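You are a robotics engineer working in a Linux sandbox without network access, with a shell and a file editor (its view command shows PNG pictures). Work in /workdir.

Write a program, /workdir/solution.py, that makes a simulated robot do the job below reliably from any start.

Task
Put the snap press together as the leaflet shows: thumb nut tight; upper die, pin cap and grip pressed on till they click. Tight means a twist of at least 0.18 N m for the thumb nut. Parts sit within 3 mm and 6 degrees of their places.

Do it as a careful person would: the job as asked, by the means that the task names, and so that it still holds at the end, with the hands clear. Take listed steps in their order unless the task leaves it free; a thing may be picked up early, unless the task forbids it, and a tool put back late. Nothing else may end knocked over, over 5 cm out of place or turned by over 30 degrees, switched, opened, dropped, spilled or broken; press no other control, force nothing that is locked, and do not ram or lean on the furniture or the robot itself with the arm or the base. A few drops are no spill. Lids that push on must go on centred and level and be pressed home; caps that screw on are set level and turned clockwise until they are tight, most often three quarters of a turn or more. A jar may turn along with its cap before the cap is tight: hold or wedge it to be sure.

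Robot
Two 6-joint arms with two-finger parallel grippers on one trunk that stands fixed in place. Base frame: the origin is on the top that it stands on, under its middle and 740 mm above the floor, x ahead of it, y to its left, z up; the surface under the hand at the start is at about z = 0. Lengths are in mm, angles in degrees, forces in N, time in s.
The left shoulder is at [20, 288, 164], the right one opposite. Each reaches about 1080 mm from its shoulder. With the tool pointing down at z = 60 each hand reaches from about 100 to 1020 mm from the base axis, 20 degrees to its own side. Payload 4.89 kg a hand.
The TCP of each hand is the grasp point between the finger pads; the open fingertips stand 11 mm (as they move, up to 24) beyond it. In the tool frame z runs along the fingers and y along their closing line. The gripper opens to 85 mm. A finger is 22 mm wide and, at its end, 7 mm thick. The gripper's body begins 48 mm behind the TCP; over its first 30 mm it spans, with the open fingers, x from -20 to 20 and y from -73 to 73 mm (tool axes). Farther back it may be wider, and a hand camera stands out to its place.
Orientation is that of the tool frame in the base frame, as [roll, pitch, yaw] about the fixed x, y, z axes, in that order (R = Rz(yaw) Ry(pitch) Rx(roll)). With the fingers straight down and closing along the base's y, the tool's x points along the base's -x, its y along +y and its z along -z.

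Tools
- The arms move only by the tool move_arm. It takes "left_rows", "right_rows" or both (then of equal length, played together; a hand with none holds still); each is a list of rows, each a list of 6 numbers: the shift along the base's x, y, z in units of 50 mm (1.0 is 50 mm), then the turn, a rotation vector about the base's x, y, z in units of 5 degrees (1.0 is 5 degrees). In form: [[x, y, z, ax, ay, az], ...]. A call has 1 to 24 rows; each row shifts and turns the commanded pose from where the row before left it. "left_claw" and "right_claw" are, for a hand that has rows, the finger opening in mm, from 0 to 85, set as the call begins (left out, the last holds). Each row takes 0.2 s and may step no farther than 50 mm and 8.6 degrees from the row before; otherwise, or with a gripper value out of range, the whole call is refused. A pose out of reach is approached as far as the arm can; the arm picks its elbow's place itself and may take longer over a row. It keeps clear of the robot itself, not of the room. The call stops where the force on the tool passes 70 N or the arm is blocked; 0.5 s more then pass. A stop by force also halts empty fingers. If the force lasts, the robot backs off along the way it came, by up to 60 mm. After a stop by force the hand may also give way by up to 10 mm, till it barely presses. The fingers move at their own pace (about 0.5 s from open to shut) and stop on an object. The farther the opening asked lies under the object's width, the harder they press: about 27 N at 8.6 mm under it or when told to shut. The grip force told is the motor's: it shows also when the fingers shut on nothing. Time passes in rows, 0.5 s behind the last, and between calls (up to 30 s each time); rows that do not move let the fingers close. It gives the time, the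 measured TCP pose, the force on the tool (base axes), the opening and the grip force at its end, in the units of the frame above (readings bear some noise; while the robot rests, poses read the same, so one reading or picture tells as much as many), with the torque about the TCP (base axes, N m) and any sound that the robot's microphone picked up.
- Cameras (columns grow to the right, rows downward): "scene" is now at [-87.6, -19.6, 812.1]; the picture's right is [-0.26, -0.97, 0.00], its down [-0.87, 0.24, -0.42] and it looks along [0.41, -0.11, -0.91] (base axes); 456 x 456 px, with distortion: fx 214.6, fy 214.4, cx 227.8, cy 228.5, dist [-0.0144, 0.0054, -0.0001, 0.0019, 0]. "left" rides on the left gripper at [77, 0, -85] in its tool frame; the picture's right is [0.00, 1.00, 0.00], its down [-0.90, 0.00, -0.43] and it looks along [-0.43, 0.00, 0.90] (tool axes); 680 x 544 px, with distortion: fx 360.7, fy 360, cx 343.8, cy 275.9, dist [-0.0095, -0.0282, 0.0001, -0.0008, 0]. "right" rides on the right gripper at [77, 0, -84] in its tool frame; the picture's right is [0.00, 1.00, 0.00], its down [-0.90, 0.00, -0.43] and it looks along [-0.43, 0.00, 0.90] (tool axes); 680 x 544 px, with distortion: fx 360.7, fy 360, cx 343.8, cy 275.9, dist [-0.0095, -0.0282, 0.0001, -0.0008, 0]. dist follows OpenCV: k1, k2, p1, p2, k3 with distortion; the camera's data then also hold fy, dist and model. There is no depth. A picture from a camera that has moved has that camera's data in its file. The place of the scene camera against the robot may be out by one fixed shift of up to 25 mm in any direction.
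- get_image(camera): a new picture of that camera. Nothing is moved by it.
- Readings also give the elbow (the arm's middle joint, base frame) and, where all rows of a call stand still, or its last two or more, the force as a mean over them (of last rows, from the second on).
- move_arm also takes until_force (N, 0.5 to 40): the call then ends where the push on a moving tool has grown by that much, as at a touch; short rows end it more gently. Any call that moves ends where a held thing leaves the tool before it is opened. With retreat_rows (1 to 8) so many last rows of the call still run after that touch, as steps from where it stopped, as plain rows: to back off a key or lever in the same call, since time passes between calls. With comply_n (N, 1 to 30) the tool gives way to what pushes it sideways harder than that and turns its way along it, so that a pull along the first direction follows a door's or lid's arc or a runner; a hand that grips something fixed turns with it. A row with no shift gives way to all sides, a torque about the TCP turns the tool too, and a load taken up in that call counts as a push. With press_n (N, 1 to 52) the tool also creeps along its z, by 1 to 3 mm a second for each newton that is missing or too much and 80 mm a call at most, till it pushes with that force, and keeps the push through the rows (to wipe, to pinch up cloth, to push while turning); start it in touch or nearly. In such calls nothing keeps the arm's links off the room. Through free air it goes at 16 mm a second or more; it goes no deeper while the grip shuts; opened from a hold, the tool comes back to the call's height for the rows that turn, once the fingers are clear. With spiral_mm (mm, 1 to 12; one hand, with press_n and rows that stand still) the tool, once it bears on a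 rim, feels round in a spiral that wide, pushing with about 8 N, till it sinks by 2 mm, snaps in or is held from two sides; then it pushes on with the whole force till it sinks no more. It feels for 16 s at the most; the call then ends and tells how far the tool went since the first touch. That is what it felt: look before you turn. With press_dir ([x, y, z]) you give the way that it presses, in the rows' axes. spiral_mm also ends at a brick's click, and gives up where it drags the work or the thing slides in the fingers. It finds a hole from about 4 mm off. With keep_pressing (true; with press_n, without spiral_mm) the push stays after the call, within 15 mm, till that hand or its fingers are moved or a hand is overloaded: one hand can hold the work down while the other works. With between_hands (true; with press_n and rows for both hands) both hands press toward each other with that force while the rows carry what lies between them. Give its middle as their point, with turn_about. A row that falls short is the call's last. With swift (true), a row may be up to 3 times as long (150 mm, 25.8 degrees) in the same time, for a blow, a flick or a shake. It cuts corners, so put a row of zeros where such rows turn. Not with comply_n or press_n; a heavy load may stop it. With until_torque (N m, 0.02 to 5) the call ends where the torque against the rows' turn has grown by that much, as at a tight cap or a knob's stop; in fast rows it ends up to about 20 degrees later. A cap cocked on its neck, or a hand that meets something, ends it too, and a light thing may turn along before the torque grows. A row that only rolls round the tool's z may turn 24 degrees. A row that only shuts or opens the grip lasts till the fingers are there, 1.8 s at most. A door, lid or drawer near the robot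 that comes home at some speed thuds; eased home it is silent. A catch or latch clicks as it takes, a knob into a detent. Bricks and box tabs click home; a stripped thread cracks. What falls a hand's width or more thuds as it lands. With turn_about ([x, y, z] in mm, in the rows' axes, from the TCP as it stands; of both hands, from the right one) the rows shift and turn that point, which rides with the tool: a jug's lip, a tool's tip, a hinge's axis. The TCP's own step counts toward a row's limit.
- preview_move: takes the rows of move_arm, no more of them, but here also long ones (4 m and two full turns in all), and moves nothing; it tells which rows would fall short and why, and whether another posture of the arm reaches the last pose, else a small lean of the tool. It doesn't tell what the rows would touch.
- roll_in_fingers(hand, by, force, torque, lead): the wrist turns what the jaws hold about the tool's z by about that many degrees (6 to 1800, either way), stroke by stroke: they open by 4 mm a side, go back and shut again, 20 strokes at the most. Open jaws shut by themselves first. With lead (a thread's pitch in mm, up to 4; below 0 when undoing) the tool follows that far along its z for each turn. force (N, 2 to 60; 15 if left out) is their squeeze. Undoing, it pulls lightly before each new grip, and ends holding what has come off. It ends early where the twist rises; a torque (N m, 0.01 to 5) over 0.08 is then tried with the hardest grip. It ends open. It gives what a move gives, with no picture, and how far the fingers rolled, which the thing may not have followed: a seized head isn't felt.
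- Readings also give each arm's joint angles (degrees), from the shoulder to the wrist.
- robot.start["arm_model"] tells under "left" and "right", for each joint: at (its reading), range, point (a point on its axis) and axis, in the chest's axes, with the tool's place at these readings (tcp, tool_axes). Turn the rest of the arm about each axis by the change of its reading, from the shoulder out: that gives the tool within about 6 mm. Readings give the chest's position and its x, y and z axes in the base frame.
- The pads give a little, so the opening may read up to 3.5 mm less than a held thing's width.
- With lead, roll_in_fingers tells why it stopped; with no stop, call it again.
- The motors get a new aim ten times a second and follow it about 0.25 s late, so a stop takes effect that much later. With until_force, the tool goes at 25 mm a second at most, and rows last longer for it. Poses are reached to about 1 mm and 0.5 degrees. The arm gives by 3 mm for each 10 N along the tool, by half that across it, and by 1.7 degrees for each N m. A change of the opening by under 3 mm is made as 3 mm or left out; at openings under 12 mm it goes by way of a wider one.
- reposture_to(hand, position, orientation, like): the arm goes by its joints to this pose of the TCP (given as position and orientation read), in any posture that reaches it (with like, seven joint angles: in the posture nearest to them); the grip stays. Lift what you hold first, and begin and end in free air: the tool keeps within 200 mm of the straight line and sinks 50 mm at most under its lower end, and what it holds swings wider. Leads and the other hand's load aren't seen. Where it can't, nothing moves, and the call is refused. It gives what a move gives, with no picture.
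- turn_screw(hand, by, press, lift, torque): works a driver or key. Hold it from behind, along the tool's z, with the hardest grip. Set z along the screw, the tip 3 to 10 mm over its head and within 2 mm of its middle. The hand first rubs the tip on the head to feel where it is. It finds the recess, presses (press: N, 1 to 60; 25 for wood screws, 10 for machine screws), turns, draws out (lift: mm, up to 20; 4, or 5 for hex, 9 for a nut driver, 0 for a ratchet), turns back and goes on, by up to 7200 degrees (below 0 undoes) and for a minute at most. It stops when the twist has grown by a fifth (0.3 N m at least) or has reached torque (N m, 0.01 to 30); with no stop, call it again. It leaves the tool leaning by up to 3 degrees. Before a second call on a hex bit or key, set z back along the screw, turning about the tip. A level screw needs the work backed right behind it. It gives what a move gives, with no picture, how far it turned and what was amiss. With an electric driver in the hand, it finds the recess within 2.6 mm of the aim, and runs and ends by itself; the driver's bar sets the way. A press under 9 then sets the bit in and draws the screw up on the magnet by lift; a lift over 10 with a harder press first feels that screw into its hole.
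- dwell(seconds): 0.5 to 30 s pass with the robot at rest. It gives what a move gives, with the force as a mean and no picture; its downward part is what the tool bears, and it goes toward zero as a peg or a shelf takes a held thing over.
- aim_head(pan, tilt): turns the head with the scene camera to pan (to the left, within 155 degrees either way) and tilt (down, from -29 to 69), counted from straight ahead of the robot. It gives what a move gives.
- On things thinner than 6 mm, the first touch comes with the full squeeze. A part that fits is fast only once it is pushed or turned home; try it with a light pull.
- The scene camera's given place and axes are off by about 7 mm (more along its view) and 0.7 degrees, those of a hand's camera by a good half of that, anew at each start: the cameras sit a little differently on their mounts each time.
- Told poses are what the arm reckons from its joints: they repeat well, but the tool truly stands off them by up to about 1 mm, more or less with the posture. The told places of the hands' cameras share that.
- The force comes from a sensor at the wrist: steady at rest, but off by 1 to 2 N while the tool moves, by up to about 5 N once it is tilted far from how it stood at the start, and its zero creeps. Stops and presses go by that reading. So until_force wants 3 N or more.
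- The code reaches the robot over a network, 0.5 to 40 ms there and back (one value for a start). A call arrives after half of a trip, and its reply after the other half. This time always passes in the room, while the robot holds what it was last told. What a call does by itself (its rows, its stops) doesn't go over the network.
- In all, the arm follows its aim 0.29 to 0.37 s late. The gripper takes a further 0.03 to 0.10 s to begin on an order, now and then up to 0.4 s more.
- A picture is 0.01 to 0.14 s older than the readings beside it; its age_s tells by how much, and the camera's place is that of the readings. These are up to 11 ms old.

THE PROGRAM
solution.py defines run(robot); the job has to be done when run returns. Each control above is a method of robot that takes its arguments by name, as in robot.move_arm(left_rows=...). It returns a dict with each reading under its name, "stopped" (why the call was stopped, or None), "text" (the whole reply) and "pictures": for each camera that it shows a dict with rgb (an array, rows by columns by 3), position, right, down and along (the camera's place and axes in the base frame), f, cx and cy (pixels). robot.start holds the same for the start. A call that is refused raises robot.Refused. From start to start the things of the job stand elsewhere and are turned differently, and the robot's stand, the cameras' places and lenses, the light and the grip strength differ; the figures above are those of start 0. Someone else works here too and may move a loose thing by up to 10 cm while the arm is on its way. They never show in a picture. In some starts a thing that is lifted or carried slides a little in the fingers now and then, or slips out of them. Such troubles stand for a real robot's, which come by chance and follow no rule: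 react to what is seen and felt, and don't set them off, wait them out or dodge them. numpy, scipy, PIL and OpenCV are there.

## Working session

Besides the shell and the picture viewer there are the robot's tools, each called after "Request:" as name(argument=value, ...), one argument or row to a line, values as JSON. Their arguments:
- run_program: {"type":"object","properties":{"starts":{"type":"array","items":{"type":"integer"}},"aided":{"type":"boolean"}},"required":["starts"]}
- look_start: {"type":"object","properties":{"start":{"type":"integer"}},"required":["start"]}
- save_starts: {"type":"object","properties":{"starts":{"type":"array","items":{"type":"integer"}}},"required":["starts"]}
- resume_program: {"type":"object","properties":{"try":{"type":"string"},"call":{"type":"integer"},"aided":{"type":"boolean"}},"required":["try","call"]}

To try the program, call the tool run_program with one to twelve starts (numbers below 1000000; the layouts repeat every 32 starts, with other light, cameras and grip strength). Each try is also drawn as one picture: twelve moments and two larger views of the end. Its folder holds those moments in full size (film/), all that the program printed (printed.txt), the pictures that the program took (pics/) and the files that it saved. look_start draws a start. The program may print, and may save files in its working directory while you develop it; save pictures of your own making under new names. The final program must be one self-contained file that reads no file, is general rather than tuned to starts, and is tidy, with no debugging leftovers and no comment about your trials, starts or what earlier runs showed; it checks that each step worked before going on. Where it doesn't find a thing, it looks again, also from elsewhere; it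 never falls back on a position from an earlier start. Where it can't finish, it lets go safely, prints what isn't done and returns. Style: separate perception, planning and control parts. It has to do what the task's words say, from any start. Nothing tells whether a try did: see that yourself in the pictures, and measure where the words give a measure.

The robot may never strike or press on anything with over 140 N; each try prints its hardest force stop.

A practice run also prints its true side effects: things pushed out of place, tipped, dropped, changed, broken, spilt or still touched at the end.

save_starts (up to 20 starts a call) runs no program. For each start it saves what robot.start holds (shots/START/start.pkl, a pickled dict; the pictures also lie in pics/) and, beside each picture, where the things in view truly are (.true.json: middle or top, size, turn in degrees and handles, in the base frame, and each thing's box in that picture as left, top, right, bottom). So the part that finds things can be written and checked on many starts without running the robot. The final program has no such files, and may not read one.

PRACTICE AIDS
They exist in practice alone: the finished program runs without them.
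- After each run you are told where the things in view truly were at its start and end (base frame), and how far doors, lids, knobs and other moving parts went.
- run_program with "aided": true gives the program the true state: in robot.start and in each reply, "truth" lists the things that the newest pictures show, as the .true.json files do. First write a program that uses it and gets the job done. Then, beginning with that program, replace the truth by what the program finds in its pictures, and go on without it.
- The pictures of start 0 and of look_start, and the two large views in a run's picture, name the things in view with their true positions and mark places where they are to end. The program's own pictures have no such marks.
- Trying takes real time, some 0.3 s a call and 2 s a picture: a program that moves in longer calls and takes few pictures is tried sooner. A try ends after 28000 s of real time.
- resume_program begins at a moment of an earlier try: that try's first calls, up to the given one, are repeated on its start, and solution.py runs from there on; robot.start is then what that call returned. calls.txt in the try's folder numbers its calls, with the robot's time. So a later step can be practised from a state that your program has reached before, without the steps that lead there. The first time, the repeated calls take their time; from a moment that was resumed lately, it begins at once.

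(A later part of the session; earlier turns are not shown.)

```bash
cd /workdir && cat src/f_workshop.py
```

```text
# =============================================================================
# The job
# =============================================================================

FOUND, SURE = 0.42, 0.55
PRESS_SHARPNESS = 0.3
LEAFLET_ZONE = Box((455, 800), (-700, 400), (0, 290)).solid
UNSEEN = LEAFLET_ZONE + Box((120, 460), (-700, 700), (0, 110)).solid


class Workshop:
    """What is known of the bench, and the two hands that look at it and move over it."""

    def __init__(self, robot):
        readings = dict(robot.start)
        self.hands = {side: Hand(robot, side, readings) for side in SIDES}
        self.things = {}
        self.mounted = []
        self.clutter = UNSEEN

    @property
    def known(self):
        for hand in self.hands.values():
            if hand.load:
                hand.load.pose = hand.pose @ hand.held
        return list(self.things.values())

    @property
    def press(self):
        return self.things["press"]

    @property
    def boards(self):
        return [self.things[name] for name in ("small board", "lever board") if name in self.things]

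    @property
    def bench_ends(self):
        return BENCH_ENDS.solids.moved(shift(0, self.press.pose[1, 3], 0))

    def move_press(self, pose):
        """Notes a new pose of the press, and with it of all that is mounted on it."""
        move = pose @ inverse(self.press.pose)
        for name in ["press", "press board", *self.mounted]:
            self.things[name].pose = move @ self.things[name].pose

    def next_part(self):
        return next((name for name in PARTS if name not in self.mounted), None)

    def other(self, hand):
        return next(other for other in self.hands.values() if other is not hand)

    def nearest_hand(self, point):
        return self.hands["left" if point[1] > self.press.pose[1, 3] else "right"]

    def obstacles(self, *without):
        return ROOM.solids + self.clutter + solids_of(thing for thing in self.known if thing not in without)

    def lasting_obstacles(self, hand, *without):
        """What is in a hand's way even when the other one has made room."""
        other = self.other(hand)
        return self.obstacles(*without) + arm_solids(other.side, self.parking(other), FULL_OPENING)

    def stopovers(self, thing):
        return stopovers(thing, self.press, self.boards, self.obstacles(thing))

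    def space(self, hand, opening=None):
        other = self.other(hand)
        obstacles = self.obstacles(hand.load) + arm_solids(other.side, other.pose, other.opening)
        load = placed(hand.held, hand.load.model.balls) if hand.load else Shape.balls
        return Space(hand.side, obstacles, hand.opening if opening is None else opening, load=load)

    # --- Moving

    def withdraw(self, hand):
        """Takes a hand straight out into free air."""
        out = self.space(hand).way_out(hand.pose)
        if out is None:
            out = shift(0, 0, 20) @ hand.pose @ shift(0, 0, -30)
        if not np.allclose(out, hand.pose):
            hand.aim = hand.pose
            hand.line(out, 8)

    def parking(self, hand):
        """The tool pose at which a hand is out of the other one's way."""
        return shift(500, self.press.pose[1, 3] + 430 * SIDES[hand.side], 400) @ leaning(180, 0)

    def park(self, hand):
        self.travel(hand, self.parking(hand), give_way=False)

    def travel(self, hand, goal, claw=None, give_way=True):
        """Takes a hand to a pose, or to the free air straight before it; the other hand may have to give way."""
        self.withdraw(hand)
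        other, opening, route = self.other(hand), hand.opening if claw is None else claw, None
        beside = Space(hand.side, arm_solids(other.side, other.pose, other.opening), opening)
        end, joints = self.space(hand, opening).way_out(goal), arm_joints(hand.side, goal, LIMP)
        if end is not None and joints is not None and beside.gap(joints) > 4:
            route = self.space(hand, max(hand.opening, opening)).route(hand.pose, end)
        if route is not None:
            hand.follow(route, claw)
        elif give_way:
            self.park(other)
            self.travel(hand, goal, claw, give_way=False)
        else:
            raise Trouble(f"the {hand.side} arm finds no free way")

    # --- Looking

    def look(self, hand):
        picture = hand.picture()
        grippers = [Thing(each.side, hand_model(round(each.opening), each is not hand), each.pose)
                    for each in self.hands.values()]
        return View(picture, hand.camera, grippers, Thing("pads", pad_model(hand.opening), hand.pose))

    def look_from(self, hand, choices, keep_off=Solids()):
        """A view from the first of these tool poses that the hand can get to, in a list."""
        space = self.space(hand, FULL_OPENING)
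        for pose in itertools.islice(filter(Space(hand.side, space.obstacles + keep_off, FULL_OPENING).admits,
                                            choices), 4):
            route = space.route(hand.pose, pose)
            if route is not None:
                hand.follow(route, FULL_OPENING)
                return [self.look(hand)]
        return []

    def look_towards(self, hand, target, distance, heading, tilt):
        """A view of a place from about this distance and direction, in a list."""
        self.withdraw(hand)
        changes = sorted(itertools.product((0, 40), (0, -15, 15, -30, 30), (0, -10, 10)), key=np.linalg.norm)
        return self.look_from(hand, (viewpoint(target, *np.add((distance, heading, tilt), change))
                                     for change in changes))

    def look_at(self, hand, thing, eyes=(), distances=(170, 230), tilts=(40, 25), keep_off=Solids()):
        """The view of a thing that adds most to those from these places, in a list."""
        self.withdraw(hand)
        other = self.other(hand)
        blockers = (solids_of(each for each in self.known if each.name != thing.name).grown(-1) + self.clutter
                    + arm_solids(other.side, other.pose, other.opening))
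        return self.look_from(hand, viewpoints(hand.side, hand.pose, thing, blockers, eyes, distances, tilts), keep_off)

    def sweep(self, hand):
        """Views of the hand's half of the bench."""
        side = SIDES[hand.side]
        target = self.press.pose[:3, 3] + (0, 280 * side, 10)
        self.park(self.other(hand))
        return self.look_towards(hand, target, 330, 0, 30) + self.look_towards(hand, target, 330, 90 * side, 25)

    def circle(self, hand):
        """Views of the press from three sides."""
        target = self.press.pose[:3, 3] + 100 * UP
        return [view for distance, heading, tilt in ((270, 20, 20), (250, 80, 50), (250, 140, 35))
                for view in self.look_towards(hand, target, distance, -heading * SIDES[hand.side], tilt)]

    def add(self, name, model, views, region, upright_only=False, merit=FOUND):
        """Searches views for a thing, and keeps it if it is found."""
        results = search(Thing(name, model, SAME), views, self.known, region, upright_only)
        if results and results[0][0] > merit:
            self.things[name] = results[0][1]
        return name in self.things

    def find_press(self):
        views = []
        for ahead, aside, tilt in ((330, 240, 0), (300, 170, 15), (380, 280, 0)):
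            for side, hand in self.hands.items():
                views += self.look_towards(hand, (ahead, aside * SIDES[side], 0), 440, 0, tilt)
            if self.add("press", PRESS, views, ((200, 480), (-300, 300), (PRESS.centre[2],) * 2), True):
                self.things["press board"] = Thing("press board", PRESS_BOARD, self.press.pose)
                return views
        raise Trouble("the press is not to be seen")

    def survey(self):
        """Finds the press, learns how the cameras sit, and takes stock of the bench."""
        self.things, self.clutter = {}, UNSEEN
        for hand in self.hands.values():
            hand.aim = hand.pose
            hand.line(shift(0, 0, 350 - hand.pose[2, 3]) @ hand.pose, 40)
        views, close = self.find_press(), []
        self.clutter += self.bench_ends
        for hand in self.hands.values():
            views += self.sweep(hand)
            close += self.circle(hand)
        calibrate(self.press, close, self.known)
        self.things["press board"].pose = self.press.pose
        for view in views:
            view.refresh()
        self.take_stock(views + close)

    def look_round(self):
        """Looks anew at the press and the bench."""
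        views, close = [], []
        for hand in self.hands.values():
            views += self.sweep(hand)
            close += self.circle(hand)
        self.track_press(close, self.hands["right"])
        self.take_stock(views + close)

    def take_stock(self, views):
        """Finds the leaflet, the boards, the loose parts and what else is in the way."""
        middle = self.press.pose[1, 3]
        at_home = [name for name in HOMES
                   if name not in self.mounted and (name not in self.things or self.is_at_home(self.things[name]))]
        for name, model, ahead in (("leaflet", LEAFLET, (450, 650)), ("small board", SMALL_BOARD, (220, 460)),
                                   ("lever board", LEVER_BOARD, (220, 460))):
            self.add(name, model, views, (ahead, (middle - 420, middle + 420), (model.centre[2],) * 2), True, 0.55)
        self.things.update({name: Thing(name, MODELS[name], home) for name in at_home for home in self.homes(name)})
        for name in sorted(PARTS, key=lambda name: -MODELS[name].radius):
            if name not in self.mounted and not (name in at_home and name in self.things):
                self.add(name, MODELS[name], views, ((150, 490), (middle - 500, middle + 450), (8, 44)), merit=0.3)
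        self.clutter = self.bench_ends + heaps(views, self.known)
        if "leaflet" not in self.things:
            self.clutter += LEAFLET_ZONE

    def track_press(self, views, hand):
        """Corrects the pose of the press as the arm of the first view reckons; if it is gone, this hand seeks it."""
        press = self.press.at(shift(*self.press.pose[:2, 3], 0) @ turn(0, 0, rotation_vector(self.press.pose)[2]))
        seen = sightings(press, views, self.known)
        fit(seen, [(press, (3, 3, 0.7, 0.1, 0.1, 1.5))] + [(view, BETWEEN_ARMS) for view in views[1:]],
            (10, 6, 4, 3, 2))
        if sharpness(seen) > PRESS_SHARPNESS:
            self.move_press(press.pose)
            return
        x, y, z = press.centre
        views = [view for heading in (0, -60 * SIDES[hand.side])
                 for view in self.look_towards(hand, (x, y, z), 400, heading, 25)]
        others = [thing for thing in self.known if thing.name not in ("press board", *self.mounted)]
        for merit, found in search(press, views, others, ((x - 130, x + 130), (y - 130, y + 130), (z, z)), True)[:1]:
            if merit > FOUND:
                self.move_press(found.pose)
        raise Trouble("the press has been moved")

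    def guesses(self, name, views):
        """Yields places to look for a part at: where it was, round about in these views, then anywhere."""
        thing, middle = Thing(name, MODELS[name], SAME), self.press.pose[1, 3]
        if name in self.things:
            thing = self.things.pop(name)
            yield thing
            x, y, _ = thing.centre
            around = (x - 130, x + 130), (y - 130, y + 130), (8, 44)
            yield from candidates(search(thing, views, self.known, around), 1)
        first = self.nearest_hand(thing.centre)
        views = []
        for hand in (first, self.other(first)):
            views += self.sweep(hand) + self.circle(hand)
            everywhere = (0, 720), (middle - 640, middle + 640), (8, 44)
            yield from candidates(search(thing, views, self.known, everywhere), 3)

    def homes(self, name):
        """The pose of a part on its board, in a list, if it has a place there."""
        board, home = HOMES.get(name, (None, None))
        return [self.things[board].pose @ home] if board in self.things else []

    def is_at_home(self, thing):
        return any(thing.is_near(home, 5, 10) for home in self.homes(thing.name))

    def finds(self, name):
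        """Yields (merit, thing, views) for what looks like a part from close by; stops when one is sure."""
        seen = []
        for guess in self.guesses(name, seen):
            for again in (False, True):
                views = self.close_ups(guess)
                seen += views
                if len(views) < 2:
                    break
                region = [(middle - reach, middle + reach) for middle, reach in zip(guess.centre, (20, 20, 12))]
                merit, guess = search(guess, views, self.known, region, tried=[guess.pose, *self.homes(name)])[0]
                if merit < 0.3:
                    break
                yield merit, guess, views
                if merit > (FOUND if self.is_at_home(guess) or (again and guess.model.is_round) else SURE):
                    return

    def locate(self, name):
        """Finds a loose part afresh; gives the views that show it."""
        for merit, thing, views in by_score(self.finds(name), 1):
            if merit > FOUND:
                self.things[name] = thing
                return views
        raise Trouble(f"the {name} is not to be found")

    def close_ups(self, guess):
        """Two views of where a part is thought to be; they also correct the pose of the board that it is on."""
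        self.things[guess.name], views = guess, []
        first = self.nearest_hand(guess.centre)
        for hand in (first, first, self.other(first), self.other(first)):
            if len(views) < 2:
                views += self.look_at(hand, guess, [view.eye for view in views],
                                      (170, 230) if guess.model.radius < 50 else (210, 260))
        for board in self.boards:
            if np.linalg.norm(board.centre - guess.centre) < board.model.radius + 30:
                fit(sightings(board, views, self.known), [(board, (1, 1, 0, 0, 0, 0.5))])
        del self.things[guess.name]
        return views
```

```bash
cd /workdir && cat src/g_job.py
```

```text
ATTEMPTS = 9
SEEN_WELL = 0.3


class Assembly:
    """The steps of the leaflet.

    stance is the tool pose that was last tried.  When a step keeps failing,
    the room that the wrist took there is shunned, so that the plan changes.
    """

    def __init__(self, shop):
        self.shop = shop
        self.clicked = set()
        self.stance, self.shunned = SAME, Solids()

    # --- Places

    def braces(self, helper, name, place, obstacles):
        back, point = BACKS[name]
        return braces(helper.side, carry(self.shop.things[back].pose, point), -place.way, obstacles)

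    def place_of(self, name):
        """Where a part is to be let go; for the nut that is the start of the thread."""
        shop, part = self.shop, PARTS[name]
        seat = part.seat @ shift(0, 0, THREAD_LENGTH * (name == "thumb nut"))
        place = Place(shop.things[part.host], seat, seat[:3, 2] * part.lead)
        if name not in BACKS:
            return place
        return replace(place, helpers={
            shop.other(helper).side: arm_solids(helper.side, brace, 0).moved(SAME, -14)
            for helper in shop.hands.values()
            for brace in itertools.islice(self.braces(helper, name, place, shop.obstacles()), 1)})

    def suited(self, hand, place):
        """A place as turned to suit the way the load is held, or None if there is no such turn."""
        obstacles = self.shop.lasting_obstacles(hand, hand.load).moved(SAME, 1)
        for shunned in (self.shunned, Solids()):
            if setting := plan_seat(hand.load.name, hand.side, hand.handle, hand.held, place, obstacles + shunned):
                return setting[1]
        return None

    def next_move(self, thing, place):
        shop = self.shop
        near = shop.nearest_hand(thing.centre)
        for shunned in (self.shunned, Solids())[not len(self.shunned.rows):]:
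            obstacles = {hand.side: shop.lasting_obstacles(hand, thing) + shunned for hand in (near, shop.other(near))}
            if move := plan_move(thing, place, shop.stopovers(thing), obstacles):
                return move
        raise Trouble(f"there is no way to take the {thing.name}")

    def sits(self, name, place):
        thing = self.shop.things[name]
        if name == "thumb nut" and thing.is_near(place.pose @ shift(0, 0, -THREAD_LENGTH * 0.7), 3, 6):
            return True
        return thing.is_near(place.pose, 3, 6) and (name not in BACKS or name in self.clicked)

    # --- Taking parts and letting them go

    def pick(self, hand, thing, handle, grasp, views, lift):
        shop = self.shop
        self.stance = thing.pose @ grasp
        shop.travel(hand, thing.pose @ grasp, handle.width + PICK_PLAY)
        for _ in range(2):
            views.append(shop.look(hand))
            if not follow_up(thing, views, shop.known):
                raise Trouble(f"the {thing.name} has been moved")
            hand.creep(thing.pose @ grasp)
            hand.settle(thing.pose @ grasp)
        hand.grip()
        hand.load, hand.handle = thing, handle
        hand.held = as_gripped(thing.model, handle, inverse(hand.pose) @ thing.pose)
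        if not hand.holds or hand.line(shift(*lift) @ hand.pose, 5, until_force=12):
            self.release(hand)
            raise Trouble(f"the {thing.name} didn't come with the fingers")

    def release(self, hand):
        thing = hand.load
        thing.pose = hand.pose @ hand.held
        hand.load = None
        hand.rest(1, claw=max(hand.opening, hand.handle.width) + RELEASE_PLAY)
        self.shop.withdraw(hand)

    def lay_down(self, hand, spots=()):
        """Puts the load down at the first of these places, or of any others, that suits the way it is held."""
        spots = itertools.chain(spots, self.shop.stopovers(hand.load))
        for spot in filter(None, (self.suited(hand, spot) for spot in spots)):
            self.stance = hand.carrying(spot.poised)
            self.shop.travel(hand, hand.carrying(spot.poised))
            self.slide(hand, spot, 4)
            self.release(hand)
            return
        raise Trouble(f"there is no room to lay the {hand.load.name} down")

    def fetch(self, name, place):
        """Gives a hand that holds a part in a way that suits its place, or None if the part sits there already."""
        shop = self.shop
        for _ in range(5):
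            for hand in shop.hands.values():
                if hand.load and hand.load.name == name and self.suited(hand, place):
                    return hand
                if hand.load:
                    self.lay_down(hand)
            views, thing = shop.locate(name), shop.things[name]
            if name == "return spring" and thing.pose[2, 2] < -0.3:
                thing.pose = thing.about_centre(turn(180, 0, 0)).pose
            if self.sits(name, place):
                return None
            side, handle, grasp, goal = self.next_move(thing, place)
            self.pick(shop.hands[side], thing, handle, grasp, views, place.way_back(thing))
            if goal is not place:
                self.lay_down(shop.hands[side], [goal])
        raise Trouble(f"the {name} can't be taken in a way that suits its place")

    # --- Lining up

    def gauge(self, hand, host, views):
        """Measures how the load sits in the fingers, and where its host is."""
        shop, thing, known = self.shop, hand.load, self.shop.known
        shop.track_press(views, shop.other(hand))
        pinch = hand.pose @ shift(0, 0, fingertip(hand.opening) - 8)
        thing.pose = slid(thing, pinch, views, known)
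        seen = sightings(shop.press, views, known) + sightings(thing, views, known)
        freedoms = [(thing, IN_FINGERS, pinch)] + [(view, BETWEEN_ARMS) for view in views[1:]]
        if host is not shop.press:
            seen += sightings(host, views, known)
            freedoms.append((host, (0.7, 0.7, 0.7, 1, 1, 0 if host.model.is_round else 1)))
        fit(seen, freedoms, (6, 4, 3, 2, 2))
        if sharpness(sightings(thing, views, known)) > SEEN_WELL:
            hand.held = inverse(hand.pose) @ thing.pose

    def measure(self, hand, place):
        """Has both hands look at the load by its place."""
        shop, thing = self.shop, hand.load
        views = [shop.look(hand)]
        at_seat = arm_solids(hand.side, hand.carrying(place.pose), hand.opening + RELEASE_PLAY)
        eyes = [thing.centre + hand.pose[:3, :3] @ way for way in ((1, 0, 0), (1, 0, 1), (0, 0, 1), (1, 0, -1))]
        for _ in range(2):
            views += shop.look_at(shop.other(hand), thing, eyes, (170, 210, 260), (75, 60, 45, 30), at_seat)
            eyes = [views[-1].eye]
        self.gauge(hand, place.host, views)

    def line_up(self, hand, place):
        """Brings the load before its place and measures it there; gives the place as turned to suit the grasp."""
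        for _ in range(3):
            turned = self.suited(hand, place)
            if turned is None:
                break
            self.stance = hand.carrying(turned.poised)
            self.shop.travel(hand, hand.carrying(turned.poised))
            if hand.line(hand.carrying(turned.poised), 5, until_force=8):
                hand.line(shift(*-8 * turned.way) @ hand.pose, 4)
            self.measure(hand, turned)
            if hand.load.at(hand.pose @ hand.held).is_near(turned.poised, 5, 5):
                hand.settle(hand.carrying(turned.poised))
                return turned
        raise Trouble(f"the {hand.load.name} can't be lined up as it is held")

    # --- Putting parts in

    def depth_left(self, hand, place):
        return (place.pose - hand.pose @ hand.held)[:3, 3] @ place.way

    def slide(self, hand, place, force=6):
        """Moves the load along its way in till it meets something; gives how far it is from the seat."""
        hand.line(shift(*2.5 * place.way) @ hand.carrying(place.pose), 2.5, until_force=force)
        return self.depth_left(hand, place)

    def back_off(self, hand, place):
        """Draws the load back the way it went in."""
        hand.aim = hand.pose
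        hand.line(shift(*(self.depth_left(hand, place) - np.linalg.norm(place.entry)) * place.way) @ hand.pose, 4)

    def insert(self, hand, place, short=1.6):
        """Slides the load to within so much of its seat; where it catches, it feels round for the way in."""
        for _ in range(4):
            caught = self.slide(hand, place)
            if caught < short:
                return
            hand.play([hand.aim] * 2, press_n=8, press_dir=place.way.tolist(), spiral_mm=3)
            left = self.depth_left(hand, place)
            if left > caught - 1.2:
                break
            place = place.at(shift(*left * place.way) @ hand.pose @ hand.held)
        raise Trouble(f"the {hand.load.name} doesn't go in")

    def insert_lever(self, hand, place):
        """Lowers the lever into the fork; where it catches on a cheek, it tries a little to the side."""
        for aside in (0, 0.9, -0.9, 1.8, -1.8):
            tried = place.at(place.pose @ shift(aside, 0, 0))
            hand.settle(hand.carrying(tried.poised))
            if self.slide(hand, tried) < 1.6:
                return
        raise Trouble("the press lever doesn't go in")

    def brace(self, hand, place):
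        """Sets the other hand's shut fingertips behind what takes this one's load."""
        shop, helper = self.shop, self.shop.other(hand)
        obstacles = shop.space(helper).obstacles + arm_solids(hand.side, hand.carrying(place.pose), hand.opening)
        brace = next(self.braces(helper, hand.load.name, place, obstacles), None)
        if brace is None:
            raise Trouble(f"there is no room for both hands at the {hand.load.name}")
        poised = hand.aim
        helper.rest(1, claw=0)
        shop.travel(helper, brace)
        helper.creep(brace)
        if not np.allclose(hand.aim, poised):
            shop.travel(hand, poised, give_way=False)
            hand.creep(poised)
        if not helper.line(shift(*-(BRACE_LEAD + 5) * place.way) @ brace, 1.5, until_force=3):
            raise Trouble(f"the {helper.side} hand has missed the {BACKS[hand.load.name][0]}")

    def press_home(self, hand, place):
        """Pushes the load on against the other hand till it clicks."""
        self.brace(hand, place)
        helper, way = self.shop.other(hand), place.way
        stay, free, clicks = helper.pose, hand.force, hand.clicks
        self.insert(hand, place, 3.5)
        while hand.clicks == clicks and (free - hand.force) @ way < 36 and self.depth_left(hand, place) > -5:
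            yielded = (helper.pose - stay)[:3, 3] @ way
            drive({hand: [shift(*way) @ hand.aim] * 3, helper: [shift(*-(0.5 + yielded) * way) @ helper.aim] * 3})
        if hand.clicks > clicks:
            self.clicked.add(hand.load.name)
        drive({hand: [hand.pose] * 2, helper: [shift(*share * way) @ stay for share in (0, 3)]})
        if hand.load.name not in self.clicked:
            raise Trouble(f"the {hand.load.name} doesn't click")

    def inspect(self, name, pose):
        """Makes sure, from two sides, that a part which was let go has this pose."""
        shop, thing = self.shop, self.shop.things[name]
        views = [shop.look(hand) for hand in shop.hands.values()]
        for hand in (*shop.hands.values(), *shop.hands.values(), None):
            freedoms = [(thing, (2, 2, 2, 1.5, 1.5, 0 if thing.model.is_round else 1.5))]
            fit(sightings(thing, views, shop.known) + sightings(shop.press, views, shop.known),
                freedoms + [(view, BETWEEN_ARMS) for view in views], (6, 4, 3, 2))
            sights = [view.eye - thing.centre for view in views
                      if sharpness(sightings(thing, [view], shop.known)) > SEEN_WELL]
            if any(20 < angle_between(*pair) < 160 for pair in itertools.combinations(sights, 2)):
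                if thing.is_near(pose, 3, 6):
                    return
                break
            if hand:
                views += shop.look_at(hand, thing, [view.eye for view in views], tilts=(70, 50, 30))
        raise Trouble(f"the {name} doesn't sit at its place")

    def mount(self, name):
        """Puts a part on the press."""
        place = self.place_of(name)
        hand = self.fetch(name, place)
        if hand is None:
            return
        place = self.line_up(hand, place)
        put_in = self.press_home if name in BACKS else self.insert_lever if name == "press lever" else self.insert
        try:
            put_in(hand, place)
        except Trouble:
            if hand.holds and name not in self.clicked:
                self.back_off(hand, place)
            else:
                self.release(hand)
            raise
        self.release(hand)
        self.shop.withdraw(self.shop.other(hand))
        self.inspect(name, place.pose)

    # --- The thumb nut

    def stroke(self, hand, poses, twist):
        """Turns the nut through these poses and goes back.

        Gives the angle after which the twist was reached (infinite if it wasn't),
        and how far aside the nut seems to be from where it was taken to be.
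        """
        free = hand.force
        hand.grip()
        if abs(hand.opening - KNURL.width) > 3.5:
            hand.rest(1, claw=KNURL.width + RELEASE_PLAY)
            raise Trouble("the fingers missed the thumb nut")
        push = hand.force - free
        reached = hand.play(poses[1:], until_torque=twist)
        push += hand.force
        hand.rest(1, claw=KNURL.width + RELEASE_PLAY)
        push -= hand.force
        got_to = np.argmin([angle_between(pose[:3, 1], hand.pose[:3, 1]) for pose in poses])
        hand.play(poses[got_to::-1])
        angle = got_to * angle_between(poses[0][:3, 1], poses[1][:3, 1])
        return angle if reached else math.inf, push * (0.06, 0.06, 0)

    def tighten(self, name):
        """Screws the nut down till it resists from the start of a stroke, then firmly home."""
        shop = self.shop
        nut, seat = shop.things[name], shop.press.pose @ PARTS[name].seat
        hand, poses = max(((hand, plan_stroke(hand.side, seat, shop.lasting_obstacles(hand, nut)))
                           for hand in shop.hands.values()), key=lambda plan: len(plan[1]))
        shop.travel(hand, poses[0], KNURL.width + RELEASE_PLAY)
        hand.creep(poses[0])
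        resisted = 0
        for _ in range(3200 // (STROKE_STEP * (len(poses) - 1))):
            angle, aside = self.stroke(hand, poses, 0.24)
            poses = [shift(*aside) @ pose for pose in poses]
            hand.play(poses[:1])
            resisted = resisted + 1 if angle < 40 else 0
            slow = [between(a, b, share / 4) for a, b in zip(poses[:6], poses[1:]) for share in range(4)]
            if resisted and self.stroke(hand, slow, 0.42)[0] < math.inf or resisted == 4:
                nut.pose = seat
                shop.withdraw(hand)
                self.inspect(name, seat)
                return
        raise Trouble(f"the {name} doesn't get tight")

    # --- The whole

    def recover(self):
        """Brings both hands into free air, and notes what they have lost."""
        for hand in self.shop.hands.values():
            hand.aim = hand.pose
            hand.rest(2)
            if hand.load and not hand.holds:
                self.release(hand)
            self.shop.withdraw(hand)

    def empty_hands(self):
        self.recover()
        for hand in self.shop.hands.values():
            if hand.load:
                self.lay_down(hand)

    def review(self):
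        """Takes a fresh look at the bench, and strikes the last parts off the list if they no longer sit."""
        shop = self.shop
        self.empty_hands()
        shop.look_round()
        for name in shop.mounted[::-1]:
            try:
                self.inspect(name, shop.things[name].pose)
                return
            except Trouble:
                shop.mounted.remove(name)

    def step(self, name, failures):
        """Does a step of the leaflet that has failed so many times before."""
        if failures:
            self.recover()
        if failures < 2:
            self.shunned = Solids()
        else:
            self.shunned += Box((-2, 2), (-2, 2), (-132, -128), frame=self.stance).solid
        self.mount(name)
        if name == "thumb nut":
            self.tighten(name)
        self.shop.mounted.append(name)

    def assemble(self):
        """Follows the leaflet till it is done or a step keeps failing."""
        failures = collections.Counter()
        for name in iter(self.shop.next_part, None):
            if failures[name] == ATTEMPTS:
                return
            if not attempt(self.step, name, failures[name]):
                failures[name] += 1
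                if failures[name] in (3, 6):
                    attempt(self.review)

    def stand_clear(self):
        """Puts down what is still held, and takes the hands away from the press."""
        attempt(self.empty_hands)
        for hand in self.shop.hands.values():
            attempt(self.shop.park, hand)


def attempt(action, *arguments):
    """Tells whether an action went through; if not, prints why."""
    try:
        action(*arguments)
        return True
    except Exception as trouble:
        print(f"Trouble: {trouble}.")
        return False


def run(robot):
    shop = Workshop(robot)
    job = Assembly(shop)
    if any(attempt(shop.survey) for _ in range(3)):
        job.assemble()
        job.stand_clear()
    left = [name for name in PARTS if name not in shop.mounted]
    print("Not done: " + ", ".join(left) + "." if left else "The snap press is put together.")
```

```bash
cd /workdir && cat dev/wrap.py dev/lib.py dev/s/full.py dev/sum.sh dev/ed.py dev/build.py; cat /tmp/t33.py /tmp/t35.py
```

```text
# ---------------------------------------------------------------- dev wrapper
import pickle, base64, zlib, time, traceback, re
from PIL import Image
np.set_printoptions(precision=2, suppress=True, linewidth=200)
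def dsc(P): return f'h{math.degrees(math.atan2(P[1,2],P[0,2])):.0f} t{angle_between(P[:3,2],-UP):.0f} cam{"up" if P[2,0]>=0 else "dn"}'
def six(p): return np.r_[p[:3,3],rotation_vector(p)]
class Proxy:
    def __init__(s, robot, n=0):
        s._r=robot; s.n=n; s.start=robot.start; s.Refused=robot.Refused; s.verbose=False; s.truth={}; s.t=robot.start.get('t',0); s.shots=[]
        s.truth.update({t['name']:t for t in robot.start.get('truth') or []})
    def __getattr__(s, k):
        f=getattr(s._r,k)
        def call(**a):
            r=f(**a); s.n+=1; s.t=r.get('t',s.t); s.last=r
            s.truth.update({t['name']:t for t in r.get('truth') or []})
            known={'t','text','stopped','pictures','truth','chest position','chest axes','head pan, tilt'}
            extra={q:v for q,v in r.items() if q not in known and not q.startswith(('left','right','stopped in'))}
            if k!='get_image' and (s.verbose or 'spiral_mm' in a or r['stopped'] or extra or 'click' in r['text'] or 'thud' in r['text']):
                o={q:v for q,v in a.items() if not q.endswith('rows')}
                msg=' '.join(f"{d[0]}:p{np.array(r[d+'_position'])} F{np.array(r[d+'_contact_force'])} T{np.array(r[d+'_wrist_torque'])} o{r[d+'_opening']} g{r[d+'_grip_force']}" for d in('left','right') if d+'_rows' in a or a.get('hand')==d)
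                log(f'   [{k}] {o} {msg} stop={(r["stopped"] or '').replace('the force on the tool changed by as much as was asked; the commanded pose now lies on the row','ASKED').replace("'s line, as far along as the tool got",'')} {extra or ""}')
                if s.verbose==2: log(r['text'])
                elif 'spiral_mm' in a: log('   ',[l for l in r['text'].splitlines() if ':' not in l[:22] or 'spiral' in l or 'felt' in l])
            return r
        return call
PX=None; TILES=[]; SHOTS=[]
LOG=[]
def log(*a): LOG.append(f'#{PX.n} t{PX.t:.0f} '+' '.join(map(str,a)))
def tile(v,things,others=None,size=300,pad=14,label='',focus=None):
    others=others or Solids(); P=[]
    for t in things: P.append(v.outline(t,Solids.union([others]+[o.solids for o in things if o is not t]))[1])
    uv=np.vstack(P); f=v.project(carry(focus.pose,np.vstack(focus.model.hulls))) if focus else uv
    if not len(f): return np.zeros((size,size,3),np.uint8)
    c=(f.min(0)+f.max(0))/2; S=size/((f.max(0)-f.min(0)).max()+2*pad)
    M=np.array([[S,0,size/2-S*c[0]],[0,S,size/2-S*c[1]]])
    im=cv2.warpAffine((255*np.clip(v.image,0,1)**.75).astype(np.uint8),M,(size,size),flags=cv2.INTER_CUBIC)
    for q in uv:
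        x,y=np.round(M[:,:2]@q+M[:,2]).astype(int)
        if 0<x<size and 0<y<size: im[y-1:y+1,x-1:x+1]=(255,0,255)
    cv2.putText(im,label,(3,14),0,.45,(0,255,255)); return im
def flush_tiles():
    for k in range(0,len(TILES),24):
        ims=TILES[k:k+24]
        while len(ims)%6: ims.append(np.zeros_like(ims[0]))
        Image.fromarray(np.vstack([np.hstack(ims[i:i+6]) for i in range(0,len(ims),6)])).save(f'tiles{k//24}.jpg',quality=88)
    pickle.dump(SHOTS,open('shots.pkl','wb'))
TN={'press':'press frame','small board':'small parts board','leaflet':'press leaflet'}
def against(t):
    q=PX.truth.get(TN.get(t.name,t.name))
    s=f'{t.name} c{t.centre} ax{t.pose[:3,2]}'
    return s+(f' err{t.centre-q["centre"]} tilt {q["tilt"]}' if q else '')
def state_of(job):
    s=job.shop
    return dict(things={n:t.pose for n,t in s.things.items()},clutter=s.clutter.rows.astype(np.float32),job={k:v for k,v in vars(job).items() if k not in('shop','shunned')},shunned=job.shunned.rows,
      shop={k:v for k,v in vars(s).items() if k not in('things','clutter','hands')},
      hands={d:dict(cam=h.camera.pose,cast=h.camera.cast,aim=h.aim,held=h.held,handle=h.load and PARTS[h.load.name].handles.index(h.handle),load=h.load and h.load.name) for d,h in s.hands.items()},n=PX.n)
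ALL=lambda:{**MODELS,'press':PRESS,'press board':PRESS_BOARD,'small board':SMALL_BOARD,'lever board':LEVER_BOARD,'leaflet':LEAFLET}
def restore(job,st):
    s=job.shop; s.things={n:Thing(n,ALL()[n],p) for n,p in st['things'].items()}; s.clutter=Solids(st['clutter']); vars(job).update(st['job']); vars(s).update(st['shop'])
    for d,h in s.hands.items():
        q=st['hands'][d]; h.camera.pose=q['cam']; h.camera.cast=q['cast']; h.aim=q['aim']; h.held=q['held']; h.load=s.things.get(q['load'])
        if h.load: h.handle=PARTS[h.load.name].handles[q.get('handle') or 0]
    s.mounted=[n for n in s.mounted if n in PARTS]; job.shunned=Solids(st.get('shunned',()))
    PX.n=CALL or st['n']
def mark(label=''):
    pickle.dump(state_of(JOB),open(f'state{PX.n}.pkl','wb')); log('== state',label)
def patch(cls,name,after=None,before=None):
    f=getattr(cls,name)
    def g(self,*a,**k):
        if before: before(self,*a,**k)
        t0=time.process_time(); r=f(self,*a,**k)
        if after: after(self,r,time.process_time()-t0,*a,**k)
        return r
    setattr(cls,name,g)
def _pic(h,r,dt): h._pic=r
patch(Hand,'picture',_pic)
def _look(s,v,dt,h):
    v.n=PX.n; v.side=h.side
    SHOTS.append(dict(n=PX.n,side=h.side,picture={k:x for k,x in h._pic.items() if k!='rgb'},hands={d:(q.pose,q.opening) for d,q in s.hands.items()},cam=h.camera.pose,cast=h.camera.cast,
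        things={t.name:t.pose for t in s.known},truth=PX.last.get('truth'),load={d:q.load and q.load.name for d,q in s.hands.items()}))
patch(Workshop,'look',_look)
def show(views,things,label,focus=None,pad=14):
    for v in views: TILES.append(tile(v,things,solids_of(t for t in JOB.shop.known if t not in things),label=f'{v.n}{v.side[0]} {label}',focus=focus or things[0],pad=pad))
_search=search
def search(thing,views,*a,**k):
    t0=time.process_time(); R=_search(thing,views,*a,**k)
    if R: log(f'  search {R[0][0]:.2f} {against(R[0][1])} {time.process_time()-t0:.0f}s')
    else: log('  search nothing',thing.name)
    return R
_plan=plan_move
def plan_move(thing,place,spots,ob):
    t0=time.process_time(); r=_plan(thing,place,spots,ob)
    if r is None: log(f'  plan none {time.process_time()-t0:.0f}s')
    else:
        side,h,g,goal=r; tip=carry(inverse(h.frame)@g,(0,0,24))
        log(f'  plan {side} w{h.width} to {"seat" if goal is place else goal.host.name+str(goal.pose[:3,3])} tip r{np.hypot(*tip[:2]):.1f} h{tip[2]:.1f} pick {dsc(thing.pose@g)} {time.process_time()-t0:.0f}s')
    return r
_cal=calibrate
def calibrate(press,views,known):
    m=_cal(press,views,known); log(f'  calib {m:.2f}',against(press),*[six(c.pose) for c in dict.fromkeys(v.camera for v in views)]); return m
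_fu=follow_up
def follow_up(thing,views,known):
    c=thing.centre; r=_fu(thing,views,known); m=sharpness(sightings(thing,views[-1:],known)); log(f'  follow {m:.2f} d{thing.centre-c}',against(thing)); show(views[-1:],[thing],f'follow {m:.2f}'); return r
def retry(f,*a):
    for k in range(3):
        try: return f(*a)
        except Trouble as e: log('TROUBLE',e)
    raise Trouble('gave up')
def _loc(s,views,dt,name): show(views,[s.things[name]],name)
patch(Workshop,'locate',_loc)
def _tp(s,r,dt,views,hand): log('  press',[round(float(sharpness(sightings(s.press,[v],s.known))),2) for v in views],six(s.press.pose),(PX.truth.get('press frame') or {}).get('centre'))
patch(Workshop,'track_press',_tp)
def _g0(s,h,host,views): s._held=h.held
def _g(s,m,dt,h,host,views):
    m=sharpness(sightings(h.load,views,s.shop.known))
    d=h.held@shift(*h.load.model.centre); e=s._held@shift(*h.load.model.centre); del s._held
    log(f'  gauge {m:.2f} {dsc(h.pose)} views {len(views)} d{d[:3,3]-e[:3,3]} r{rotation_vector(d@inverse(e))} slack',*[six(v.pose)[:3] for v in views],against(h.load),'| host',six(inverse(s.shop.press.pose)@host.pose)[:3])
    show(views,list(dict.fromkeys([h.load,host,s.shop.press])),f'{h.load.name} {m:.2f}',pad=40)
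patch(Assembly,'gauge',_g,_g0)
patch(Assembly,'pick',lambda s,r,dt,h,t,*a:(log(f'  picked {t.name} opening {h.opening} cpu {dt:.0f}s'),mark('picked '+t.name)))
patch(Assembly,'slide',lambda s,r,dt,h,pl,*a,**k:log(f'  slide left {r:.2f} F{h.force} off',np.r_[(h.pose@h.held-pl.pose)[:3,3],rotation_vector(h.pose@h.held@inverse(pl.pose))]))
_inspect=Assembly.inspect
def _in(s,name,pose):
    views=[]; old=Workshop.look
    def look(w,h): views.append(old(w,h)); return views[-1]
    Workshop.look=look
    try: _inspect(s,name,pose)
    finally:
        Workshop.look=old; t=s.shop.things[name]; m=[round(float(sharpness(sightings(t,[v],s.shop.known))),2) for v in views]
        log(f'  inspect {m} off {t.centre-t.at(pose).centre}',against(t)); show(views,[t],f'insp',pad=25)
Assembly.inspect=_in
def attempt(action,*a):
    try: action(*a)
    except Trouble as e:
        log('TROUBLE',*a[:1],':',e,'@',[x.name for x in traceback.extract_tb(e.__traceback__) if x.name not in('g','attempt')],*[f'{d[0]}:{h.pose[:3,3]} {dsc(h.pose)} o{h.opening} F{h.force}' for d,h in JOB.shop.hands.items()]); mark('trouble'); FAILS.append(e)
        if len(FAILS)>=MAXFAIL: raise
        return False
    except Exception as e: log('BUG',*a[:1],traceback.format_exc()[-900:]); mark('bug'); raise
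    if action.__name__=='step':
        log('DONE',a[0]); mark(a[0]+' done')
        if a[0]==LAST: raise Trouble('enough')
    return True
FAILS=[]; MAXFAIL=8; LAST=None
def _st(s,r,dt,h,poses,tw):
    if r[0]<999 or tw>.3:
        h.robot.get_image(camera=h.side); q=PX.truth.get('thumb nut') or {}; log(f'  stroke {tw} reached {r[0]} aside {r[1]} nut',q.get('yaw'),q.get('centre'))
patch(Assembly,'stroke',_st)
_slid=slid
def slid(thing,pinch,views,known):
    t0=time.process_time(); r=_slid(thing,pinch,views,known); dt=time.process_time()-t0
    if dt>1.5: log(f'  slid search {dt:.0f}s',six(inverse(pinch)@r@inverse(thing.pose)@pinch))
    return r
def verdict():
    P=PX.truth.get('press frame')
    if not P: return
    want={'edge guide':(-5,5,41),'thumb nut':(-70,5,42.3),'lower die':(0,-35,43.7),'guide bushing':(0,-35,120.6),'return spring':(0,-35,147),'ram':(0,-35,125),'upper die':(0,-35,78),'press lever':(0,-39.5,192),'pivot pin':(-2,30.5,180),'pin cap':(23,30.5,180),'lever grip':(0,-114,199)}
    F=shift(*P['centre'][:2],0)@turn(0,0,P['yaw']+90)
    log('VERDICT press',P['centre'],P['yaw'],{n[-5:]:round(float(np.linalg.norm(carry(F,w)-PX.truth[n]['centre'])),1) for n,w in want.items() if n in PX.truth})
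def run(robot):
    global PX,JOB
    PX=Proxy(robot); JOB=Assembly(Workshop(PX))
    if STATE: restore(JOB,pickle.loads(zlib.decompress(base64.b64decode(STATE))))
    try: script(JOB,JOB.shop)
    except Exception as e: log(traceback.format_exc()[-900:]); print(repr(e))
    finally: log('end'); flush_tiles(); open('log.txt','w').write('\n'.join(LOG)+'\n')
import glob,sys,time,pickle,re,os
sys.path.insert(0,'/workdir/dev')
_src=''.join(open(f).read() for f in sorted(glob.glob('/workdir/src/[a-z]_*.py')))
open('/tmp/all.py','w').write(_src)
exec(compile(_src,'/tmp/all.py','exec'))
from data import *
from PIL import Image
np.set_printoptions(precision=2,suppress=True,linewidth=160)
ALL={**MODELS,'press':PRESS,'press board':PRESS_BOARD,'small board':SMALL_BOARD,'lever board':LEVER_BOARD,'leaflet':LEAFLET}
def mkviews(d):
    cams={'left':Camera(),'right':Camera()}; V={}
    for n,e in d.items():
        v=View(e['picture'],cams[e['side']],[Thing('hand',hand_model(round(e['opening']),False),e['pose'])],Thing('pads',pad_model(e['opening']),e['pose'])); v.tool=e['pose']; v.name=n; v.opening=e['opening']; V[n]=v
    return cams,V
def rundir(k): return glob.glob(f'/workdir/runs/{k}*')[0]
class Run:
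    """shots of a dev run: view(n) and things(n)"""
    def __init__(s,k):
        s.dir=rundir(k); s.shots={e['n']:e for e in pickle.load(open(s.dir+'/shots.pkl','rb'))}
        s.cams={}
        for e in s.shots.values():
            c=s.cams.setdefault(e['side'],Camera()); c.pose=e['cam']; c.cast=e['cast']
        import json
        s.files={}; fs=sorted(glob.glob(s.dir+'/pics/*.png'),key=lambda f:int(os.path.basename(f).split('_')[0]))
        pos={f:np.array(json.load(open(f[:-4]+'.json'))['position']) for f in fs}; last=-1
        for n,e in sorted(s.shots.items()):
            for k in range(last+1,len(fs)):
                if e['side'] in os.path.basename(fs[k]) and np.abs(pos[fs[k]]-e['picture']['position']).max()<.06 and not os.path.basename(fs[k]).startswith('000'): s.files[n]=fs[k]; last=k; break
    def view(s,n):
        e=s.shots[n]; pic=dict(e['picture'],rgb=np.array(Image.open(s.files[n]).convert('RGB')))
        p,o=e['hands'][e['side']]
        v=View(pic,s.cams[e['side']],[Thing(d,hand_model(round(q[1]),d!=e['side']),q[0]) for d,q in e['hands'].items()],Thing('pads',pad_model(o),p)); v.n=n; v.side=e['side']; v.tool=p; return v
    def things(s,n): return {k:Thing(k,ALL[k],p) for k,p in s.shots[n]['things'].items()}
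    def truth(s,n): return {t['name']:t for t in s.shots[n]['truth'] or []}
def six(p): return np.r_[p[:3,3],rotation_vector(p)]
def tile(v,things,others=None,size=300,pad=10,label='',focus=None):
    others=others or Solids(); P=[]
    for t in things: P.append(v.outline(t,Solids.union([others]+[o.solids for o in things if o is not t]))[1])
    uv=np.vstack(P); f=v.project(carry(focus.pose,np.vstack(focus.model.hulls))) if focus else uv
    if not len(f): return np.zeros((size,size,3),np.uint8)
    c=(f.min(0)+f.max(0))/2; S=size/((f.max(0)-f.min(0)).max()+2*pad)
    M=np.array([[S,0,size/2-S*c[0]],[0,S,size/2-S*c[1]]])
    im=cv2.warpAffine((255*np.clip(v.image,0,1)**.75).astype(np.uint8),M,(size,size),flags=cv2.INTER_CUBIC)
    for q in uv:
        x,y=np.round(M[:,:2]@q+M[:,2]).astype(int)
        if 0<x<size and 0<y<size: im[y-1:y+1,x-1:x+1]=(255,0,255)
    cv2.putText(im,label,(3,14),0,.45,(0,255,255)); return im
def sheet(ims,out,cols):
    ims=list(ims)
    while len(ims)%cols: ims.append(np.zeros_like(ims[0]))
    Image.fromarray(np.vstack([np.hstack(ims[i:i+cols]) for i in range(0,len(ims),cols)])).save(out)
def dsc(P): return f'h{math.degrees(math.atan2(P[1,2],P[0,2])):.0f} t{angle_between(P[:3,2],-UP):.0f} cam{"up" if P[2,0]>=0 else "dn"}'
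class FakeHand:
    def __init__(s,side,pose,opening): s.side,s.pose,s.opening,s.load,s.held=side,pose,opening,None,SAME
    def carrying(s,p): return p@inverse(s.held)
def shop_of(path,openings=(85,85)):
    st=pickle.load(open(path,'rb')); s=Workshop.__new__(Workshop)
    s.things={n:Thing(n,ALL[n],p) for n,p in st['things'].items()}; s.clutter=Solids(st['clutter']); vars(s).update(st['shop'])
    s.hands={}
    for (d,q),o in zip(st['hands'].items(),openings):
        h=s.hands[d]=FakeHand(d,q['aim'],o); h.held=q['held']; h.load=s.things.get(q['load'])
        if h.load: h.handle=PARTS[h.load.name].handles[q.get('handle') or 0]; h.opening=h.handle.width
    s.mounted=[n for n in s.mounted if n in PARTS]
    j=Assembly(s); vars(j).update(st['job']); return j,s
def tune(build,params,name,pose,V,known,free=(2,2,0,0,0,0),steps=(.6,.3,.15),rounds=2):
    """coordinate search of model dims on mean fit residual"""
    def score(p):
        t=Thing(name,build(*p),pose)
        for v in V: v.pose=SAME; v.refresh()
        seen=sightings(t,V,known); fit(seen,[(t,free)]+[(v,(.3,.3,.3,.05,.05,.05)) for v in V],(3,2,2))
        tot=n=0
        for v,_,o in seen:
            _,px,nr=v.outline(t,o)
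            if len(px)>3:
                off,q=v.match(t,px,nr,2.5); tot+=(q*np.exp(-(off/.7)**2)).sum(); n+=len(px)
        return tot/n,t
    p=list(params); best,t=score(p)
    for st in steps:
        for k in list(range(len(p)))*rounds:
            for sg in(1,-1):
                q=list(p); q[k]+=sg*st; s,u=score(q)
                if s>best: best,p,t=s,q,u; break
    print(name,np.round(p,2),round(best,3),six(t.pose)); return t
def script(job,shop):
    if 'press' not in shop.things: shop.survey(); mark('survey')
    else: job.recover()
    try: job.assemble(); job.stand_clear()
    finally: log('MOUNTED',len(shop.mounted)); job.shop.hands['left'].robot.get_image(camera='scene'); verdict()
#!/bin/bash
# sum.sh RUN [starts...] : troubles and verdicts of runs
n=$(printf %03d $((10#$1))); shift
if [ $# -gt 0 ]; then L=$(for s in "$@"; do echo /workdir/runs/${n}_start$s; done); else L=$(ls -d /workdir/runs/${n}_*); fi
for d in $L; do echo "== $(basename $d) grip $(grep -o ' g[0-9.]* ' $d/log.txt | sort | uniq -c | sort -rn | head -1 | awk '{print $2}')"
grep -E "TROUBLE|BUG|VERDICT|MOUNTED|Error|Refused|heard': '[^s]|slid search|spiral_mm" $d/log.txt | sed -E "s/\{'press_n.*spiral_mm': 3\}/SPIRAL/" | cut -c1-${W:-220}; done
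import re
def sub(f,old,new,count=1):
    s=open(f).read(); assert old in s,(f,old[:60]); open(f,'w').write(s.replace(old,new,count))
def cut(f,a,b,new):
    s=open(f).read(); i=s.index(a); j=s.index(b,i+1) if b else len(s); open(f,'w').write(s[:i]+new+s[j:])
A,B,C,D,E,F,G=(f'/workdir/src/{n}.py' for n in('a_geometry','b_models','c_perception','d_planning','e_control','f_workshop','g_job'))
W='/workdir/dev/wrap.py'
"""build.py final | build.py SCRIPT [statefile]"""
import sys,glob,base64,zlib,re
src=''.join(open(f).read() for f in sorted(glob.glob('/workdir/src/[a-z]_*.py')))
if sys.argv[1]!='final':
    st=base64.b64encode(zlib.compress(open(sys.argv[2],'rb').read(),9)).decode() if len(sys.argv)>2 else ''
    src+=open('/workdir/dev/wrap.py').read()+'\n'+open(sys.argv[1]).read()+f'\nSTATE={st!r}\nCALL={sys.argv[3] if len(sys.argv)>3 else None}\n'
compile(src,'solution.py','exec'); open('/workdir/solution.py','w').write(src); print(len(src.splitlines()),'lines')
exec(open('/workdir/dev/lib.py').read())
R=Run('038_start3'); ns=[n for n in sorted(R.shots) if n<=40]; V=[R.view(n) for n in ns]
job,shop=shop_of(R.dir+'/state40.pkl'); M=MODELS['edge guide']; print(M.girth,M.radius)
known=[t for t in shop.known if t.name in('press','press board','leaflet','small board','lever board') or t.name in HOMES]
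P=[Patches(v,'grey',known) for v in V]
reg=((150,490),(30-500,30+450),(8,44))
print(np.array(spots(P,M.girth,reg,16)))
g=Thing('edge guide',M,shift(369,-247,24)@turn(0,0,86)@turn(-25,0,0)@shift(*-M.centre))
for roll in(25,-25):
  for yaw in (86,266):
    g=Thing('edge guide',M,shift(369,-247,24)@turn(0,0,yaw)@turn(roll,0,0)@shift(*-M.centre))
    near=sorted([p for p in P if p.shows(g.centre[None,None]).all()],key=lambda p:np.linalg.norm(p.view.eye-g.centre))[:4]
    o=overlap(g,near); c,h=climb(g,near,(1,)*6)
    seen=sightings(g,[p.view for p in near],known); fit(seen,[(g,(10,10,10,20,20,20))],(8,5,4,3,2))
    print(roll,yaw,[p.view.n for p in near],o,sharpness(seen),overlap(g,near),g.centre,'climb',c,h.centre,h.pose[:3,2])
t=time.time()
for m,th in search(g,V,known,reg)[:10]: print(round(m,2),th.centre,th.pose[:3,0],th.pose[:3,2])
print(time.time()-t)
exec(open('/workdir/dev/lib.py').read())
def plan(job,shop,name):
    t=time.time(); th=shop.things[name]; pl=job.place_of(name)
    try:
        side,h,g,goal=job.next_move(th,pl); tip=carry(inverse(h.frame)@g,(0,0,24))
        print(f'{name} {th.centre} ax{th.pose[:3,2]}: {side} w{h.width} to {"seat" if goal is pl else goal.host.name+str(goal.pose[:3,3])} tip r{np.hypot(*tip[:2]):.1f} h{tip[2]:.1f} pick {dsc(th.pose@g)} set {dsc(goal.pose@g)} {time.time()-t:.0f}s',flush=True)
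    except Trouble as e: print(name,e,f'{time.time()-t:.0f}s',flush=True)
if __name__=='__main__':
  for f,n in(('038_start0/state47','edge guide'),('038_start4/state46','edge guide'),('038_start1/state40','edge guide'),('038_start7/state275','guide bushing'),('038_start6/state96','thumb nut'),('038_start6/state446','upper die')):
    plan(*shop_of(f'/workdir/runs/{f}.pkl'),n)
```

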